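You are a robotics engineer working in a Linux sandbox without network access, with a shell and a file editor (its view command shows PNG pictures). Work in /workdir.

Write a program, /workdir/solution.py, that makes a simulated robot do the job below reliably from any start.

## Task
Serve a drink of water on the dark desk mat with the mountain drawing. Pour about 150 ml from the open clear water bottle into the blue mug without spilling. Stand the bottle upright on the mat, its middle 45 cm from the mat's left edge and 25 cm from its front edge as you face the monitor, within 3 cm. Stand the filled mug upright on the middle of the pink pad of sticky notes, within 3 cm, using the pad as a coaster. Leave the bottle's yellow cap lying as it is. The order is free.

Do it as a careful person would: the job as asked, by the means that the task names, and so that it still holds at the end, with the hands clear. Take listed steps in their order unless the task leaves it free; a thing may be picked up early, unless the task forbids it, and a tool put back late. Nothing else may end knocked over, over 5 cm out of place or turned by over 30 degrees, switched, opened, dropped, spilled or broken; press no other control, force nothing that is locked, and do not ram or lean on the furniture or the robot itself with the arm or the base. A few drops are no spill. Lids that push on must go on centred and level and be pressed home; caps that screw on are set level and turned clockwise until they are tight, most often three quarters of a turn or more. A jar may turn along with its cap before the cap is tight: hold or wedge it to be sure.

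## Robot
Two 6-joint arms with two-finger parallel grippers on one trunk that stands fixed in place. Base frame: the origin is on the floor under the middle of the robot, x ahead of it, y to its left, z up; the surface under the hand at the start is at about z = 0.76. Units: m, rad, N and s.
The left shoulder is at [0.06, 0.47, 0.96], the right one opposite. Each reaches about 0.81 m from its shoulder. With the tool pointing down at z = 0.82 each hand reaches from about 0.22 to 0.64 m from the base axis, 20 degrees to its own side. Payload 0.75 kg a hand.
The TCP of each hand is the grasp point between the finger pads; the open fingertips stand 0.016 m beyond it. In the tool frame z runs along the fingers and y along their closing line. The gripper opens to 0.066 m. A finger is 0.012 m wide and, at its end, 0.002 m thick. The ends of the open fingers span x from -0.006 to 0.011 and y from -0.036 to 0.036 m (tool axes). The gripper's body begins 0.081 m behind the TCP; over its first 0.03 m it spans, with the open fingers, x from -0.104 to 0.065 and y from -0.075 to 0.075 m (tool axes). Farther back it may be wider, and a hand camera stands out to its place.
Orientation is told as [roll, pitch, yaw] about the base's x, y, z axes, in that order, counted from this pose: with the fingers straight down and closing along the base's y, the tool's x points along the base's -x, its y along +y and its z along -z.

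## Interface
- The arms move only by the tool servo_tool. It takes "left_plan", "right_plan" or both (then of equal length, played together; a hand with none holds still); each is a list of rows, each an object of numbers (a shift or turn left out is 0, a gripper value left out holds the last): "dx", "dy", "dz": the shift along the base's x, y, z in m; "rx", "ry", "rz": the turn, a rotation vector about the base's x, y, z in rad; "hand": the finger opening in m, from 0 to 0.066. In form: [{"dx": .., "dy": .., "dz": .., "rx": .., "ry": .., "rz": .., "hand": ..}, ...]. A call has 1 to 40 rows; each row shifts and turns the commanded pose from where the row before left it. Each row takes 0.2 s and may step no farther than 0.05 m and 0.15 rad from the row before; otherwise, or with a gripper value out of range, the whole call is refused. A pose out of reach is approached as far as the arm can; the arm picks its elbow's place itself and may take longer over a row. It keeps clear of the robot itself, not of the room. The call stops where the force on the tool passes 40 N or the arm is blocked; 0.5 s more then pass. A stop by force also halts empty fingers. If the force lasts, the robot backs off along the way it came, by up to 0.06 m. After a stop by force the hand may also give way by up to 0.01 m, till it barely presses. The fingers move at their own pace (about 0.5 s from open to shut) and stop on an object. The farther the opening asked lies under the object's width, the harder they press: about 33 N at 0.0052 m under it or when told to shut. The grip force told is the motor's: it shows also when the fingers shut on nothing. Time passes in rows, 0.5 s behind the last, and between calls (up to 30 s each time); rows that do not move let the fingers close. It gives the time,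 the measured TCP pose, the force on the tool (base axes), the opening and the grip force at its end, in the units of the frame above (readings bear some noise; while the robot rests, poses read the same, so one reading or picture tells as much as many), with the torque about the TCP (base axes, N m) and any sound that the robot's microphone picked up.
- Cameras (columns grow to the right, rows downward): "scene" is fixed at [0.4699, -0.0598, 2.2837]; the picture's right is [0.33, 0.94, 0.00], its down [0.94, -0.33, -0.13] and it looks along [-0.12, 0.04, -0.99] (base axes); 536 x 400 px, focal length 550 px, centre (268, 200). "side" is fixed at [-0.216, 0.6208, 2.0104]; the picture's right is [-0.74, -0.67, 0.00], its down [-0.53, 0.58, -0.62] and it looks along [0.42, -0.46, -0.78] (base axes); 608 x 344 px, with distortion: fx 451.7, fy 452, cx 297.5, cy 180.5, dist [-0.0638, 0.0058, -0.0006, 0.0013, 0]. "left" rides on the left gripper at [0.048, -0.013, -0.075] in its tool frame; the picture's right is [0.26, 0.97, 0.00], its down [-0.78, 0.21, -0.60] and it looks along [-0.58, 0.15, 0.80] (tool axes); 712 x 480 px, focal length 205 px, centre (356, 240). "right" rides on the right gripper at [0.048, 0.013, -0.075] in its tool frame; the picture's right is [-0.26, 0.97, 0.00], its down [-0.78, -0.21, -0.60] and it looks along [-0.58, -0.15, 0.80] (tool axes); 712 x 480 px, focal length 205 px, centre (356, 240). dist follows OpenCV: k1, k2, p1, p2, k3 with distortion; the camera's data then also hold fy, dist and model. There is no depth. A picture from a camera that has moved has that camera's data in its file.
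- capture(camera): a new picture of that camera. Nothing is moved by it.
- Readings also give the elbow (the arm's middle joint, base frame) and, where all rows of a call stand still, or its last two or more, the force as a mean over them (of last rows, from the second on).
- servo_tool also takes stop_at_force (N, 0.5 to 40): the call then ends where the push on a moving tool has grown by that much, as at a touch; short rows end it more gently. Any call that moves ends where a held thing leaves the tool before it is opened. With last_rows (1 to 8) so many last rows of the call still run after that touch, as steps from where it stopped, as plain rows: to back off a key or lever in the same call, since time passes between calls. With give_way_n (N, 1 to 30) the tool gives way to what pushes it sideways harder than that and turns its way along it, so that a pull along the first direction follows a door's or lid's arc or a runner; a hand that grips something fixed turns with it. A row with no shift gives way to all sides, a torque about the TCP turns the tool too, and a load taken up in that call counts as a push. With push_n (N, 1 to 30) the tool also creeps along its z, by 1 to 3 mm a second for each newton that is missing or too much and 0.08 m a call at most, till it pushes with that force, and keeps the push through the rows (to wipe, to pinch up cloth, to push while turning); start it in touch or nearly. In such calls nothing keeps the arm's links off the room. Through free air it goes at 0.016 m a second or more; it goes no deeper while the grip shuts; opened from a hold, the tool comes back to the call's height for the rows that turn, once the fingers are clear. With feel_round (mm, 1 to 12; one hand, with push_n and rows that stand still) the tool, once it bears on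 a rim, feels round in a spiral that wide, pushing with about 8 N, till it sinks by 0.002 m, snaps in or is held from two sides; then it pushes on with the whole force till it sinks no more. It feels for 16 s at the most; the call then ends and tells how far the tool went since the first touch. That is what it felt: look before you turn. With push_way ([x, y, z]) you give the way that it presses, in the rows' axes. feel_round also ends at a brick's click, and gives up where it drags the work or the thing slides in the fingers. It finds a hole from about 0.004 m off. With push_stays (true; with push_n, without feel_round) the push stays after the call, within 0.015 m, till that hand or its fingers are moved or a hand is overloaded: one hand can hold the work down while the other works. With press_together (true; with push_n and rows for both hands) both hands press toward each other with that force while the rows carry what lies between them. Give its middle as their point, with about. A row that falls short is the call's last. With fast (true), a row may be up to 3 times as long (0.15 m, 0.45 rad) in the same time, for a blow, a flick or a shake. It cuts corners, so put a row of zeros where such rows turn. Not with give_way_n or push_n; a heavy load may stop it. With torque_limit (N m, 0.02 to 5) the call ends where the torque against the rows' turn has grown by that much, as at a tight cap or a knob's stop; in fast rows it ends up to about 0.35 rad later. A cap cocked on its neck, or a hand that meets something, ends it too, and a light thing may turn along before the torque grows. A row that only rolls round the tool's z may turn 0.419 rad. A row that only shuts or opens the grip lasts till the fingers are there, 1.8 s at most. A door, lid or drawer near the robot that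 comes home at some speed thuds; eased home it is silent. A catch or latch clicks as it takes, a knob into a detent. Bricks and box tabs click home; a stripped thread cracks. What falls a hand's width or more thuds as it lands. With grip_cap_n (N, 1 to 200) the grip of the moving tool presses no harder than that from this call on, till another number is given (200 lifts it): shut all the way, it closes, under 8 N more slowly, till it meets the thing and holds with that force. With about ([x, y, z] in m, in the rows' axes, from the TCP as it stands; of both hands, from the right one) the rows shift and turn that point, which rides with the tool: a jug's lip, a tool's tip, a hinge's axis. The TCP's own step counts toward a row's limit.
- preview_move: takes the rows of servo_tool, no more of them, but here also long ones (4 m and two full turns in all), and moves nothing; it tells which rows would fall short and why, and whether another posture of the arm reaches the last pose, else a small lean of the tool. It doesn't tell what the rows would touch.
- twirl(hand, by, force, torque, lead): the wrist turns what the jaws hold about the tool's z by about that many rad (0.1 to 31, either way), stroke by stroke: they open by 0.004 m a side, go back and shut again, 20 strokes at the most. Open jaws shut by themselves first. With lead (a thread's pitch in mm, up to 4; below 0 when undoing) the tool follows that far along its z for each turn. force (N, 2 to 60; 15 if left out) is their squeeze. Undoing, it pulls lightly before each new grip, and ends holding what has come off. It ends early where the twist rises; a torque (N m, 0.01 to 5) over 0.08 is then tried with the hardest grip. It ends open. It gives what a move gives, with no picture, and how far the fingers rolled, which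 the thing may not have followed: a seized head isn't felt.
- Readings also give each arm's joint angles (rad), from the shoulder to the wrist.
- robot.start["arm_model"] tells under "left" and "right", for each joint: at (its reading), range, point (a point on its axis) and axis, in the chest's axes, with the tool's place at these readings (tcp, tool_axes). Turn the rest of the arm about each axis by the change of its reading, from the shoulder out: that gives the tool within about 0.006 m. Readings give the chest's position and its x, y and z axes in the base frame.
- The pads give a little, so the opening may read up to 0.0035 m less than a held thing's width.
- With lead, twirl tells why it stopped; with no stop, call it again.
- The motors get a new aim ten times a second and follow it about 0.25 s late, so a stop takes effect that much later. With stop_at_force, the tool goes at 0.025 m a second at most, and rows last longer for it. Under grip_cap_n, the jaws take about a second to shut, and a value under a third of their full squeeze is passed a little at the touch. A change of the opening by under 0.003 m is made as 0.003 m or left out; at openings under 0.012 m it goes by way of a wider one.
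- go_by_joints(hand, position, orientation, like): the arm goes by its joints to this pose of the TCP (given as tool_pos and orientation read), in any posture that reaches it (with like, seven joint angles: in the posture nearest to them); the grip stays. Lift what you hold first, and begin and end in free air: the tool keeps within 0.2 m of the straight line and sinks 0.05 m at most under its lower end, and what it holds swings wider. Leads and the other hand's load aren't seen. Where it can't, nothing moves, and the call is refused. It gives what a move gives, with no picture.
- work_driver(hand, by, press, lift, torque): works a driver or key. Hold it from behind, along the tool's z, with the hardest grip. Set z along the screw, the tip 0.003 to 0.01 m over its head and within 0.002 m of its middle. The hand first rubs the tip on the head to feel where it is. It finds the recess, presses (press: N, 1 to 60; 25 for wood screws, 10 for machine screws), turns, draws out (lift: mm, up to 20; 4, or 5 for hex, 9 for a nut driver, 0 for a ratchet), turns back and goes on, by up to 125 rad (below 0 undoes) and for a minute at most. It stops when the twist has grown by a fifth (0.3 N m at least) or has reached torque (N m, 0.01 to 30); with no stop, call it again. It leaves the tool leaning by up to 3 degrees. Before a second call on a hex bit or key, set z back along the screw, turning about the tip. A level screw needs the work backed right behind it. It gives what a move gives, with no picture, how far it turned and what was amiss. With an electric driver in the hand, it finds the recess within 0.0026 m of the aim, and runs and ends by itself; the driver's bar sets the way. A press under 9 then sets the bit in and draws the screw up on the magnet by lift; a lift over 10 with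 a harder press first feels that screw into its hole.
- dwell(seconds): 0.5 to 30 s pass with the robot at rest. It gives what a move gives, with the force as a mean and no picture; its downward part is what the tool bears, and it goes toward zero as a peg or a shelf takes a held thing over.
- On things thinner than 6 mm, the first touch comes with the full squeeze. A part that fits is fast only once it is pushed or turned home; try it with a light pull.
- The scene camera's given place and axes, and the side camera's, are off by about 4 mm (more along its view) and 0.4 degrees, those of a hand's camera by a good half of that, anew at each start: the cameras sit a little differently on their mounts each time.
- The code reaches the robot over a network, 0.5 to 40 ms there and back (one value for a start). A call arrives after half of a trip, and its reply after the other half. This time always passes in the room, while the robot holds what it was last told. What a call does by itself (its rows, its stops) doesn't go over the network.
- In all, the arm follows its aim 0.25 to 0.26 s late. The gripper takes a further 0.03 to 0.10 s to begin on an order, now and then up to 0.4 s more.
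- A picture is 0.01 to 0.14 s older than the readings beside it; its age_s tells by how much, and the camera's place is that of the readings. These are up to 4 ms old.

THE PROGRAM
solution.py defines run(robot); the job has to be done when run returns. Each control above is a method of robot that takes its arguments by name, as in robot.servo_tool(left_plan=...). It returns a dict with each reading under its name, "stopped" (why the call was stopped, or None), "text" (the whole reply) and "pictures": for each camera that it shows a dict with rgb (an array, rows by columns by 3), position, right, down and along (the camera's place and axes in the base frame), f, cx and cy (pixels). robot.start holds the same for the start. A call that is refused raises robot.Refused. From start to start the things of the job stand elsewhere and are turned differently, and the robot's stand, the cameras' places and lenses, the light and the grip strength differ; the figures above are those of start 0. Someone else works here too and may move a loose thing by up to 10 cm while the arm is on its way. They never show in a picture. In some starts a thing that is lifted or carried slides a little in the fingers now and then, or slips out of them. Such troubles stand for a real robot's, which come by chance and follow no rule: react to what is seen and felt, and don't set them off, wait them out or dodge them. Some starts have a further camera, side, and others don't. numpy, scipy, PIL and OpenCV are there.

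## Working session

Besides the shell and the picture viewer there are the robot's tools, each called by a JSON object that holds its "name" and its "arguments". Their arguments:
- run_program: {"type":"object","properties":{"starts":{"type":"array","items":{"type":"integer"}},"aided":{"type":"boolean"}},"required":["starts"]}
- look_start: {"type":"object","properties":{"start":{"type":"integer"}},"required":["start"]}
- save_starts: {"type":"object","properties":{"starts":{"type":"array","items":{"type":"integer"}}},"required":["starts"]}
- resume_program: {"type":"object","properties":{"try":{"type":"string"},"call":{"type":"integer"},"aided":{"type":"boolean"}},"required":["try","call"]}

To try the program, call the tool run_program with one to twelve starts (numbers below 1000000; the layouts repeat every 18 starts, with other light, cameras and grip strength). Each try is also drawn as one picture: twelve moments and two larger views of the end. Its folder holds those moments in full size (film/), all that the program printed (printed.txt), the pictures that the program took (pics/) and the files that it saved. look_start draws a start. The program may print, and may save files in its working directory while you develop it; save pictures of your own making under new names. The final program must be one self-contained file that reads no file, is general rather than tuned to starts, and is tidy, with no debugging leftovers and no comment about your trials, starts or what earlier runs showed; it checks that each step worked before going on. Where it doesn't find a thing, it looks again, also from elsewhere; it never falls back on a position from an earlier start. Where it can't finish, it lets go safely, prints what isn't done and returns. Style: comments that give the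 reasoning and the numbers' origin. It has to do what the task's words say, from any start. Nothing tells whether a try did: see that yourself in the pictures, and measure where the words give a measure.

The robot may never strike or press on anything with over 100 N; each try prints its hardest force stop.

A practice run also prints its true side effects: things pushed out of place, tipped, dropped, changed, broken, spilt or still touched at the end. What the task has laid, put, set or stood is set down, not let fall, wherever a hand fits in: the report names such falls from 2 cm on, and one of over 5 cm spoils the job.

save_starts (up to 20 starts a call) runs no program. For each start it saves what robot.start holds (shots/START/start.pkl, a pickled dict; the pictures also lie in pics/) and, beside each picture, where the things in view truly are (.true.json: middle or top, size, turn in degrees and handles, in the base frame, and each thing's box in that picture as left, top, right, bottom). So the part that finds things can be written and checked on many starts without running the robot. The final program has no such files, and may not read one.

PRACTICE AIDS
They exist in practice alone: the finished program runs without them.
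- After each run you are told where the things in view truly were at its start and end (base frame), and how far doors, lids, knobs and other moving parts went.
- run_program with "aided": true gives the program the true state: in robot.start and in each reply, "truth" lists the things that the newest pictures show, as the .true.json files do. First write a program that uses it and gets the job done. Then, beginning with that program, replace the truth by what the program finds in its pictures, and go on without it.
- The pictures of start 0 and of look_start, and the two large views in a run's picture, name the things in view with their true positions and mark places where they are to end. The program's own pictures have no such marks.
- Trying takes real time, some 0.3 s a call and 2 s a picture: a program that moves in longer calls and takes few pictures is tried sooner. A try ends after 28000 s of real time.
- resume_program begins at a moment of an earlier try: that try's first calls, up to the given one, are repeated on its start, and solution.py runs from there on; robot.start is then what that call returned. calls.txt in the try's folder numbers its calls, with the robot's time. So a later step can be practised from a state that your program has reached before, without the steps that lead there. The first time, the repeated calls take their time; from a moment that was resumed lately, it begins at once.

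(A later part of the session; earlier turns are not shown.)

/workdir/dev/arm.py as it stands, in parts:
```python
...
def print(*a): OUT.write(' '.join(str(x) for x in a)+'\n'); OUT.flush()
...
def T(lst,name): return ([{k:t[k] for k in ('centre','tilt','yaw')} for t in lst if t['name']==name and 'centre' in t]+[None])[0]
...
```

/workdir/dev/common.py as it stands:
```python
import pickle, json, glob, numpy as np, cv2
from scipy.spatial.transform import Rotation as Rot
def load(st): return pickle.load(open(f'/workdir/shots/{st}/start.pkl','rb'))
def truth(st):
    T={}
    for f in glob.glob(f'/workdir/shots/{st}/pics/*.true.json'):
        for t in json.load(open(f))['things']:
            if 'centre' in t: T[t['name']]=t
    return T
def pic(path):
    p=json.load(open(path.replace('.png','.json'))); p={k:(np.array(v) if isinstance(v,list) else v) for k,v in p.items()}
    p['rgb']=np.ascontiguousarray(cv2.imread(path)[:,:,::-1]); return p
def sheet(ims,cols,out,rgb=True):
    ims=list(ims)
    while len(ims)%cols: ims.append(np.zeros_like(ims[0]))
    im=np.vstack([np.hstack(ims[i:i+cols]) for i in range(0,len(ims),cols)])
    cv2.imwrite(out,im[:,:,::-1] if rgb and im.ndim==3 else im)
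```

```bash
mkdir -p /workdir/src; cd /workdir/src; cat > p1_vision.py <<'E'
"""Serve a drink of water on the desk mat.

The right hand takes the bottle from the side and pours by rolling its wrist, while the left
hand's camera watches the bottle's mouth and the water level. The mug is too wide for the
jaws, so it is carried by its wall, one finger inside.

The arms' readings are degrees and millimetres off. All places are therefore reckoned in a
map, the overhead picture of the mat, and a hand finds its true pose by matching its own
picture of the mat's drawing against that map.

Units are m and rad. A pose is a pair (TCP position, matrix whose columns are the tool axes).
"""
import copy

import cv2
import numpy as np
from scipy.optimize import least_squares
from scipy.spatial.transform import Rotation

# ---------------------------------------------------------------------------------------------
# The things. Sizes were measured in calibrated pictures; heights count from a thing's foot.
# ---------------------------------------------------------------------------------------------
MAT_Z = 0.763                        # the desk at 0.76, plus 3 mm of mat
MAT_HALF = np.array([0.199, 0.449])  # half depth, half width
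PAD_HALF, PAD_H = 0.038, 0.010
CAP_R, CAP_H = 0.016, 0.013
MUG_R, MUG_H = 0.039, 0.095
MUG_BORE, MUG_FLOOR = 0.0345, 0.007  # inner radius, height of the inner floor
HANDLE_OUT = 0.077                   # from the mug's axis to the outside of its handle
BOTTLE_R, BOTTLE_H = 0.032, 0.213
LABEL_LOW, LABEL_TOP = 0.059, 0.111  # the label has a green stripe along both edges
RING_R, RING_Z = 0.0155, 0.2005      # the yellow ring that the cap left on the neck
MOUTH_R = 0.012

# What the task asks for.
DRINK_ML = 150.0
BOTTLE_FROM_LEFT, BOTTLE_FROM_FRONT = 0.45, 0.25

UP = np.array([0.0, 0.0, 1.0])
deg = np.radians


def heading(angle):
    """Level unit vector(s) at this angle from the base's x."""
    angle = np.asarray(angle, float)
    return np.stack([np.cos(angle), np.sin(angle), np.zeros_like(angle)], -1)


def bearing(vector):
    return np.arctan2(vector[..., 1], vector[..., 0])


def wrap(angle):
    return (angle + np.pi) % (2 * np.pi) - np.pi


def level_distance(a, b):
    return np.linalg.norm((np.asarray(a) - b)[..., :2], axis=-1)


def unit(vector):
    return vector / np.linalg.norm(vector, axis=-1, keepdims=True)


def turn(rotvec):
    return Rotation.from_rotvec(rotvec).as_matrix()


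def turn_between(old, new):
    return Rotation.from_matrix(new @ old.T).as_rotvec()


def grid(centre, half, z, cell):
    """Points on a level rectangle; the first index runs along x, the second along y."""
    half = np.broadcast_to(half, 2)
    x, y = (c + np.arange(-h, h + cell / 2, cell) for c, h in zip(centre[:2], half))
    return np.stack(np.broadcast_arrays(x[:, None], y[None, :], z), -1)


def climb(score, start, spread, rounds=14, count=240):
    """Maximise score(rows of parameters) by the cross-entropy method, which needs no smooth
    slope and so suits scores read off pictures. Returns the best parameters and their score."""
    rng = np.random.default_rng(0)
    best = mean = np.asarray(start, float)
    cov = np.diag(np.square(spread))
    for _ in range(rounds):
        tries = np.vstack([best, rng.multivariate_normal(mean, cov, count, method="cholesky")])
        scores = score(tries)
        top = tries[np.argsort(-scores)[:count // 10]]
        best, mean, cov = top[0], top.mean(0), 0.3 * cov + 0.7 * np.cov(top.T)
    return best, float(scores.max())


# ---------------------------------------------------------------------------------------------
# Pictures
# ---------------------------------------------------------------------------------------------
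class View:
    """A picture with its camera's pose, and the colour cues drawn from it."""

    def __init__(self, picture):
        self.pos = np.array(picture["position"], float)
        axes = np.array([picture["right"], picture["down"], picture["along"]], float).T
        self.axes = Rotation.from_matrix(axes).as_matrix()
        self.f = float(picture["f"])
        self.centre = np.array([picture["cx"], picture["cy"]]) - 0.5  # in pixel indices
        self.rgb = np.asarray(picture["rgb"], np.float32)
        r, g, b = cv2.split(cv2.GaussianBlur(self.rgb, (0, 0), 0.6))
        # Cues are ratios, so that brightness drops out; the added 20 tames the grain in dark
        # parts. Each ramp runs from what the mat or the wood may show under a colour cast
        # up to what the thing itself shows.
        ramp = lambda value, low, high: np.clip((value - low) / (high - low), 0, 1)
        self.blue = ramp((b - (r + g) / 2) / (b + 20), 0.30, 0.42)
        self.pink = ramp((np.minimum(r, b) - g) / (g + 20), 0.04, 0.12)
        self.green = ramp((g - np.maximum(r, b)) / (g + 20), 0.0, 0.20)
        self.yellow = ramp((np.minimum(r, g) - b) / (r + 20), -0.05, 0.50)
        self.warm = np.clip((r - b) / (r + b + 20) / 0.25, -1, 1)  # wood +, mat -
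        self.red = np.log(r + 20)  # in red, white stands out against both the mat and the mug
        self.light = np.log((r + g + b) / 3 + 10)

    def moved(self, shift, rotation):
        other = copy.copy(self)
        other.pos, other.axes = self.pos + shift, rotation @ self.axes
        return other

    def project(self, points):
        local = (points - self.pos) @ self.axes
        return local[..., :2] / np.maximum(local[..., 2:], 1e-4) * self.f + self.centre

    def on_level(self, pixels, z):
        """Where the rays through these pixels come down to height z."""
        flat = (pixels - self.centre) / self.f
        rays = np.concatenate([flat, np.ones_like(flat[..., :1])], -1) @ self.axes.T
        return self.pos + rays * (z - self.pos[2]) / np.minimum(rays[..., 2:], -1e-3)

    def sees(self, points, border=2):
        pixels = self.project(points)
        size = np.array(self.rgb.shape[1::-1]) - 1
        return np.all((pixels > border) & (pixels < size - border), -1)

    def read(self, image, points):
        """The image's values where these points show; the border's value beyond it."""
        pixels = np.clip(self.project(points), -10, 5000).astype(np.float32)
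        values = cv2.remap(image, pixels.reshape(len(points), -1, 2), None, cv2.INTER_LINEAR,
                           borderMode=cv2.BORDER_REPLICATE)
        return values.reshape(points.shape[:-1] + image.shape[2:])


def outline(half, inset, count):
    """Points along a rectangle's four sides, this far inside, short of the corners."""
    hx, hy = np.broadcast_to(half, 2)
    run, zero = np.linspace(-0.9, 0.9, count), np.zeros(count)
    sides = [(run * hx, zero + s * (hy - inset)) for s in (1, -1)]
    sides += [(zero + s * (hx - inset), run * hy) for s in (1, -1)]
    return np.vstack([np.stack([x, y, zero], -1) for x, y in sides])


def laid_out(points, tries, z):
    """Flat points shifted and turned by each row (x, y, yaw) of tries."""
    x, y, yaw = tries.T[:, :, None]
    return np.stack(np.broadcast_arrays(x + points[:, 0] * np.cos(yaw) - points[:, 1] * np.sin(yaw),
                                        y + points[:, 0] * np.sin(yaw) + points[:, 1] * np.cos(yaw),
                                        z), -1)


def find_mat(view):
    """The mat's middle and yaw, or None: the rectangle of its size that is dark blue inside and
    has wood along its edges. Edges that are hidden or out of the picture just do not count."""
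    cell = 0.004
    points = grid((0.4, 0.0), (0.5, 1.0), MAT_Z, cell)
    warm = view.read(view.warm, points) * view.sees(points)
    size = lambda grow: tuple(int(n) | 1 for n in (2 * (MAT_HALF + grow) / cell)[::-1])
    total = lambda grow: cv2.boxFilter(warm, -1, size(grow), normalize=False,
                                       borderType=cv2.BORDER_CONSTANT)
    rough = total(0.012) - 2 * total(0.0) + 0.9 * total(-0.012)
    start = points[np.unravel_index(rough.argmax(), rough.shape)]

    def score(tries):
        inner, outer = (laid_out(outline(MAT_HALF, s, 50), tries, MAT_Z) for s in (0.003, -0.003))
        step = view.read(view.warm, outer) - view.read(view.warm, inner)
        return np.mean(step * view.sees(outer), 1)

    best, quality = climb(score, (start[0], start[1], 0.0), (0.008, 0.008, 0.02))
    return (np.array([best[0], best[1], MAT_Z]), best[2]) if quality > 0.15 else None


class MatMap:
    """The overhead picture of the mat, laid flat, against which hand pictures are matched."""
    CELL = 0.002  # about one overhead pixel
    HALF = 12     # patches are 5 cm wide, which takes in a tree or two waves

    def __init__(self, view, middle):
        self.points = grid(middle, MAT_HALF, MAT_Z, self.CELL)
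        self.image = self.flatten(view)
        seen, n = view.sees(self.points), self.HALF
        rows, columns = (range(n, size - n, 10) for size in self.image.shape)
        self.patches = [(i, j) for i in rows for j in columns
                        if seen[i - n:i + n + 1, j - n:j + n + 1].all()
                        and self.image[i - n:i + n + 1, j - n:j + n + 1].std() > 10]

    def flatten(self, view):
        return cv2.GaussianBlur(view.read(view.rgb, self.points)[..., 1], (0, 0), 0.8)

    def correlate(self, view, reach):
        """Middles of the patches in view, and how well each fits when slid up to reach cells."""
        flat = np.pad(self.flatten(view), reach, mode="edge")
        n, middles, fits = self.HALF, [], []
        for i, j in self.patches:
            ray = self.points[i, j] - view.pos
            smear = ray @ ray / abs(ray[2]) / view.f  # a pixel's length on the mat
            if smear < 0.012 and view.sees(self.points[i, j], 6):
                middles.append(self.points[i, j])
                fits.append(cv2.matchTemplate(
                    flat[i - n:i + n + 1 + 2 * reach, j - n:j + n + 1 + 2 * reach],
                    self.image[i - n:i + n + 1, j - n:j + n + 1], cv2.TM_CCOEFF_NORMED))
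        return np.array(middles), np.nan_to_num(np.array(fits))

    def rough_turn(self, view, span):
        """The turn of the camera, within span degrees, that makes the most patches fit. All
        patches vote together because the waves and trees look alike one by one."""
        reach = 36
        middles, fits = self.correlate(view, reach)
        if len(middles) == 0:
            return np.zeros(3)
        fits = np.array([cv2.dilate(np.clip(fit, 0, 1) ** 3, np.ones((5, 5))) for fit in fits])
        steps = deg(np.arange(-span, span + 1.0))
        turns = np.stack(np.meshgrid(steps, steps, steps), -1).reshape(-1, 3)
        rays = (middles - view.pos) @ turn(turns)
        landed = view.pos + rays * (MAT_Z - view.pos[2]) / np.minimum(rays[..., 2:], -1e-3)
        slid = np.clip(np.round((landed - middles)[..., :2] / self.CELL) + reach, 0, 2 * reach)
        slid = slid.astype(int)
        return turns[fits[np.arange(len(middles)), slid[..., 0], slid[..., 1]].sum(1).argmax()]

    def matches(self, view, reach):
        """Map points, the pixels where they show, and 2 x 2 weights from the sharpness of each
        match: a patch with one straight line says nothing about sliding along it."""
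        points, found, weights = [], [], []
        for middle, fit in zip(*self.correlate(view, reach)):
            i, j = np.unravel_index(fit.argmax(), fit.shape)
            if fit[i, j] < 0.75 or not (0 < i < 2 * reach and 0 < j < 2 * reach):
                continue
            n = fit[i - 1:i + 2, j - 1:j + 2].astype(float)
            slope = np.array([n[2, 1] - n[0, 1], n[1, 2] - n[1, 0]]) / 2
            mixed = (n[2, 2] + n[0, 0] - n[0, 2] - n[2, 0]) / 4
            bend = -np.array([[n[2, 1] + n[0, 1] - 2 * n[1, 1], mixed],
                              [mixed, n[1, 2] + n[1, 0] - 2 * n[1, 1]]])
            sharp, ways = np.linalg.eigh(bend)
            sharp = np.maximum(sharp, 1e-3)
            slide = np.array([i, j]) - reach + np.clip(ways @ (ways.T @ slope / sharp), -1, 1)
            points.append(middle)
            found.append(middle + np.r_[slide * self.CELL, 0])
            weights.append((ways * np.sqrt(sharp / 0.1)).T)
        return np.array(points), view.project(np.reshape(found, (-1, 3))), np.array(weights)

    def locate(self, view, span):
        """The view with its camera's true pose, or None if too little of the drawing shows."""
        change = np.r_[0, 0, 0, self.rough_turn(view, span)]
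        for reach in (8, 5, 3, 3):
            points, pixels, weights = self.matches(view.moved(change[:3], turn(change[3:])), reach)
            if len(points) < 20:
                return None

            def misfit(x):
                # Matches are good to 0.7 mm; the last terms keep a poor view from running off.
                off = (view.moved(x[:3], turn(x[3:])).on_level(pixels, MAT_Z) - points)[:, :2]
                return np.r_[np.einsum("nij,nj->ni", weights, off).ravel() / 0.0007,
                             x[:3] / 0.02, x[3:] / 0.1]

            result = least_squares(misfit, change, loss="cauchy", x_scale=0.01)
            change = result.x
        agreeing = np.sum(np.linalg.norm(result.fun[:-6].reshape(-1, 2), axis=1) < 2)
        return view.moved(change[:3], turn(change[3:])) if agreeing >= 20 else None


# ---------------------------------------------------------------------------------------------
# Finding the things. Each finder searches a rectangle (centre, half sizes) in any view and
# returns a foot point with a quality, for the caller to judge.
# ---------------------------------------------------------------------------------------------
CELL = 0.002
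AROUND = heading(np.linspace(0, 2 * np.pi, 48, endpoint=False))


def ring_mean(image, inner, outer):
    """At each cell of a flat image, its mean between these radii around that cell."""
    n = int(outer / CELL) + 1
    radius = np.hypot(*np.mgrid[-n:n + 1, -n:n + 1]) * CELL
    kernel = np.clip(np.minimum(radius - inner, outer - radius) / CELL + 0.5, 0, 1)
    return cv2.filter2D(image, -1, (kernel / kernel.sum()).astype(np.float32),
                        borderType=cv2.BORDER_REPLICATE)


def flat_cue(view, cue, centre, half, height):
    """A cue laid flat at this height over the mat, 6 cm beyond the rectangle all round."""
    points = grid(centre, np.asarray(half) + 0.06, MAT_Z + height, CELL)
    return view.read(cue, points) * view.sees(points).astype(np.float32)


def peak(score, centre, half):
    """The best place within the rectangle of a score made from flat cues."""
    points = grid(centre, np.asarray(half) + 0.06, MAT_Z, CELL)
    score = np.where(np.all(np.abs(points - centre)[..., :2] <= half, -1), score, -np.inf)
    return points[np.unravel_index(score.argmax(), score.shape)], float(score.max())


def find_pad(view, centre, half):
    """The quality is the share of the pad's border that shows; with the mug on it, corners do."""
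    pink = flat_cue(view, view.pink, centre, half, PAD_H)
    start, _ = peak(ring_mean(pink, -1, PAD_HALF * 1.3), centre, half)
    inside = grid((0, 0), PAD_HALF - 0.004, 0, 0.0068).reshape(-1, 3)

    def score(tries):
        share = lambda points: view.read(view.pink, laid_out(points, tries, MAT_Z + PAD_H)).mean(1)
        border = share(outline(PAD_HALF, 0.002, 14)) - share(outline(PAD_HALF, -0.003, 14))
        return (border + share(inside)) / 2

    best, quality = max((climb(score, (start[0], start[1], yaw), (0.01, 0.01, 0.3))
                         for yaw in deg([0, 30, 60])), key=lambda fit: fit[1])
    return np.array([best[0], best[1], MAT_Z]), quality


def find_cap(view, centre, half):
    """A full yellow disc, unlike the ring on the bottle's neck."""
    yellow = flat_cue(view, view.yellow, centre, half, CAP_H)
    return peak(ring_mean(yellow, -1, CAP_R * 0.75) - ring_mean(yellow, 0.022, 0.028), centre, half)


def find_bottle(view, centre, half):
    """The bottle is clear, so look for its yellow ring, at the height that it has when upright."""
    yellow = flat_cue(view, view.yellow, centre, half, RING_Z)
    inside = ring_mean(yellow, -1, 0.008)
    outside = ring_mean(yellow, RING_R + 0.005, RING_R + 0.009)
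    ring = ring_mean(yellow, RING_R - 0.002, RING_R + 0.002)
    return peak(ring - (np.maximum(inside, outside) + outside) / 2, centre, half)


def find_mug(view, centre, half, base):
    """A white rim of the right size, with blue nearby; base is the height that it stands on."""
    red = flat_cue(view, view.red, centre, half, base + MUG_H)
    blue = flat_cue(view, view.blue, centre, half, base + MUG_H)
    rim = ring_mean(red, MUG_R - 0.004, MUG_R - 0.001) - ring_mean(red, MUG_R + 0.002, MUG_R + 0.005)
    # Seen from straight above, the handle's 3 % of the surround is all the blue there is.
    near_blue = np.clip(ring_mean(blue, MUG_R, MUG_R + 0.025) / 0.03, 0, 1)
    foot, quality = peak(rim * near_blue - ring_mean(blue, -1, MUG_R - 0.01), centre, half)
    return foot + base * UP, quality


def fit_rim(view, foot, free_height=False):
    """Refine the mug's foot from the outer edge of its white rim. With free_height the rim's
    size gives the distance too. The quality is the share of the rim that fits to 0.8 mm."""
    top = foot + MUG_H * UP
    ways = heading(np.linspace(0, 2 * np.pi, 120, endpoint=False))
    for span in (0.006, 0.003, 0.002):
        radii = MUG_R + np.linspace(-span, span, 41)
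        points = top + ways[:, None] * radii[:, None]
        drop = -np.gradient(cv2.blur(np.exp(view.read(view.red, points)), (5, 1)), axis=1)
        pixels = view.project(points[np.arange(len(ways)), drop.argmax(1)])

        def misfit(x, z=top[2]):
            radius = level_distance(view.on_level(pixels, x[2]), x)
            return np.r_[(radius - MUG_R) / 0.0003, (x[2] - z) / (0.01 if free_height else 1e-5)]

        result = least_squares(misfit, top, loss="cauchy", x_scale=0.001)
        top = result.x
    return top - MUG_H * UP, float(np.mean(np.abs(result.fun[:-1]) * 0.0003 < 0.0008))


def find_handle(view, foot):
    """The bearing of the mug's handle. Parts that would show against the mug's own body say
    nothing, so a handle hidden behind it wins by all other bearings showing no blue."""
    angles = deg(np.arange(0, 360, 3))
    arc = deg(np.linspace(-65, 65, 15))  # the handle is a half loop, from 25 to 85 mm high
    out, height = MUG_R + 0.032 * np.cos(arc), 0.055 + 0.027 * np.sin(arc)
    points = foot + heading(angles)[:, None] * out[:, None] + height[:, None] * UP
    pixels = view.project(points)
    off_axis = np.min([level_distance(view.on_level(pixels, foot[2] + z), foot)
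                       for z in np.linspace(0, MUG_H, 20)], 0)
    telling = (off_axis > MUG_R + 0.003) & view.sees(points)
    votes = np.sum((view.read(view.blue, points) - 0.3) * telling, 1)
    return angles[np.argmax(sum(np.roll(votes, k) for k in range(-2, 3)))]
E
cd ../dev; cat > s1.py <<'E'
from common import *
import sys,time; sys.path.insert(0,'../src')
from p1_vision import *
np.set_printoptions(precision=0,suppress=True)
for st in sorted(int(p.split('/')[-1]) for p in glob.glob('/workdir/shots/*')):
    s=load(st); T=truth(st); v=View(s['pictures']['scene']); t0=time.time()
    m=find_mat(v)
    if m is None: print(st,'NO MAT'); continue
    c,yaw=m; tm=np.array(T['desk mat']['centre']) if 'desk mat' in T else np.array([0.411,0.045,0]); off=(c-tm)[:2]
    o=f'{st:3d} mat{off*1000} {np.degrees(yaw):4.1f}'
    e=lambda p,t:((p[:2]-np.array(t[:2]))-off)*1000
    p,q=find_pad(v,c,MAT_HALF); o+=f' | pad {q:.2f}{e(p,T["sticky notes"]["centre"])}'
    p,q=find_cap(v,c,MAT_HALF); o+=f' | cap {q:.2f}{e(p,tm+[-0.061,-0.226,0])}'
    p,q=find_bottle(v,c,MAT_HALF); o+=f' | bot {q:.2f}{e(p,T["water bottle"]["centre"])}'
    p,q=find_mug(v,c,MAT_HALF,0); p,q2=fit_rim(v,p); o+=f' | mug {q:.2f} {q2:.2f}{e(p,np.array(T["mug"]["centre"])-[0,0.018,0])} {np.degrees(find_handle(v,p)):.0f}'
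    print(o,f'{time.time()-t0:.1f}s')
E
python3 s1.py
```

```text
  0 mat[ -4. -11.] -0.3 | pad 0.67[0. 1.] | cap 0.95[0. 1.] | bot 0.17[3. 1.] | mug 0.83 0.70[-1.  2.] 75 0.3s
  1 mat[-3. -1.] -0.4 | pad 0.82[ 0. -1.] | cap 0.97[-2.  1.] | bot 0.34[ 0. -1.] | mug 0.93 0.73[-1. -1.] 90 0.4s
  2 mat[-11.  -8.] -0.3 | pad 0.76[-1.  0.] | cap 0.96[-2.  1.] | bot 0.23[0. 2.] | mug 0.76 0.62[-1.  2.] 90 0.3s
  3 mat[ 9. -5.] -0.3 | pad 0.55[-3.  6.] | cap 0.96[-4. 11.] | bot 0.22[-6.  7.] | mug 0.98 0.45[-7.  4.] 90 0.3s
  4 mat[ 5. -5.] -0.1 | pad 0.95[2. 2.] | cap 0.89[ 2. -1.] | bot 0.23[1. 1.] | mug 0.66 0.66[-1.  2.] 87 0.4s
  5 mat[-4.  4.] -0.1 | pad 0.75[-2. -7.] | cap 0.94[ 0. -3.] | bot 0.34[-1. -4.] | mug 0.89 0.69[-4. -4.] 90 0.3s
  6 mat[14.  2.] -0.6 | pad 0.91[-0. -0.] | cap 0.93[2. 5.] | bot 0.24[-2. -2.] | mug 0.61 0.53[-2.  0.] 15 0.3s
  7 mat[12.  1.] -0.3 | pad 0.76[-4.  1.] | cap 0.98[-2. -1.] | bot 0.22[ 1. -1.] | mug 0.82 0.58[-1.  0.] 87 0.3s
  8 mat[ -8. -10.] -0.6 | pad 0.84[1. 5.] | cap 0.97[-2.  7.] | bot 0.31[0. 5.] | mug 0.64 0.47[3. 3.] 87 0.3s
  9 mat[-4. -3.]  0.1 | pad 0.73[1. 1.] | cap 0.91[ 0. -1.] | bot 0.25[ 0. -2.] | mug 0.92 0.81[-3.  1.] 90 0.3s
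 10 mat[11. 11.] -0.3 | pad 0.93[-1. -1.] | cap 0.90[-4.  5.] | bot 0.18[-3. -3.] | mug 0.89 0.62[-3. -3.] 282 0.3s
 11 mat[ 2. -6.] -0.3 | pad 0.78[ 1. -2.] | cap 0.95[0. 1.] | bot 0.30[0. 0.] | mug 0.73 0.68[-2.  1.] 69 0.3s
 12 mat[ 3. -9.] -0.2 | pad 0.89[ 0. -0.] | cap 0.93[2. 3.] | bot 0.30[1. 1.] | mug 0.97 0.71[-3.  2.] 90 0.4s
 13 mat[15. -1.] -0.2 | pad 0.81[-3.  6.] | cap 0.94[-2.  7.] | bot 0.29[-5.  6.] | mug 0.92 0.72[-6.  3.] 90 0.4s
 14 mat[3. 4.] -0.6 | pad 0.79[-2. -4.] | cap 0.91[-4. -3.] | bot 0.19[-3. -4.] | mug 0.78 0.57[-3. -5.] 90 0.4s
 15 mat[9. 8.] -0.3 | pad 0.85[0. 0.] | cap 0.23[126.  15.] | bot 0.35[ 0. -1.] | mug 0.85 0.78[0. 0.] 90 0.4s
 16 mat[-13.   0.] -0.7 | pad 0.90[-2. -6.] | cap 0.98[-4. -1.] | bot 0.38[-3. -5.] | mug 0.86 0.47[ -2. -10.] 90 0.4s
 17 mat[0. 8.] -0.5 | pad 0.54[-5. -2.] | cap 0.97[ 0. -3.] | bot 0.30[ 0. -4.] | mug 0.87 0.53[ 1. -4.] 87 0.4s
```

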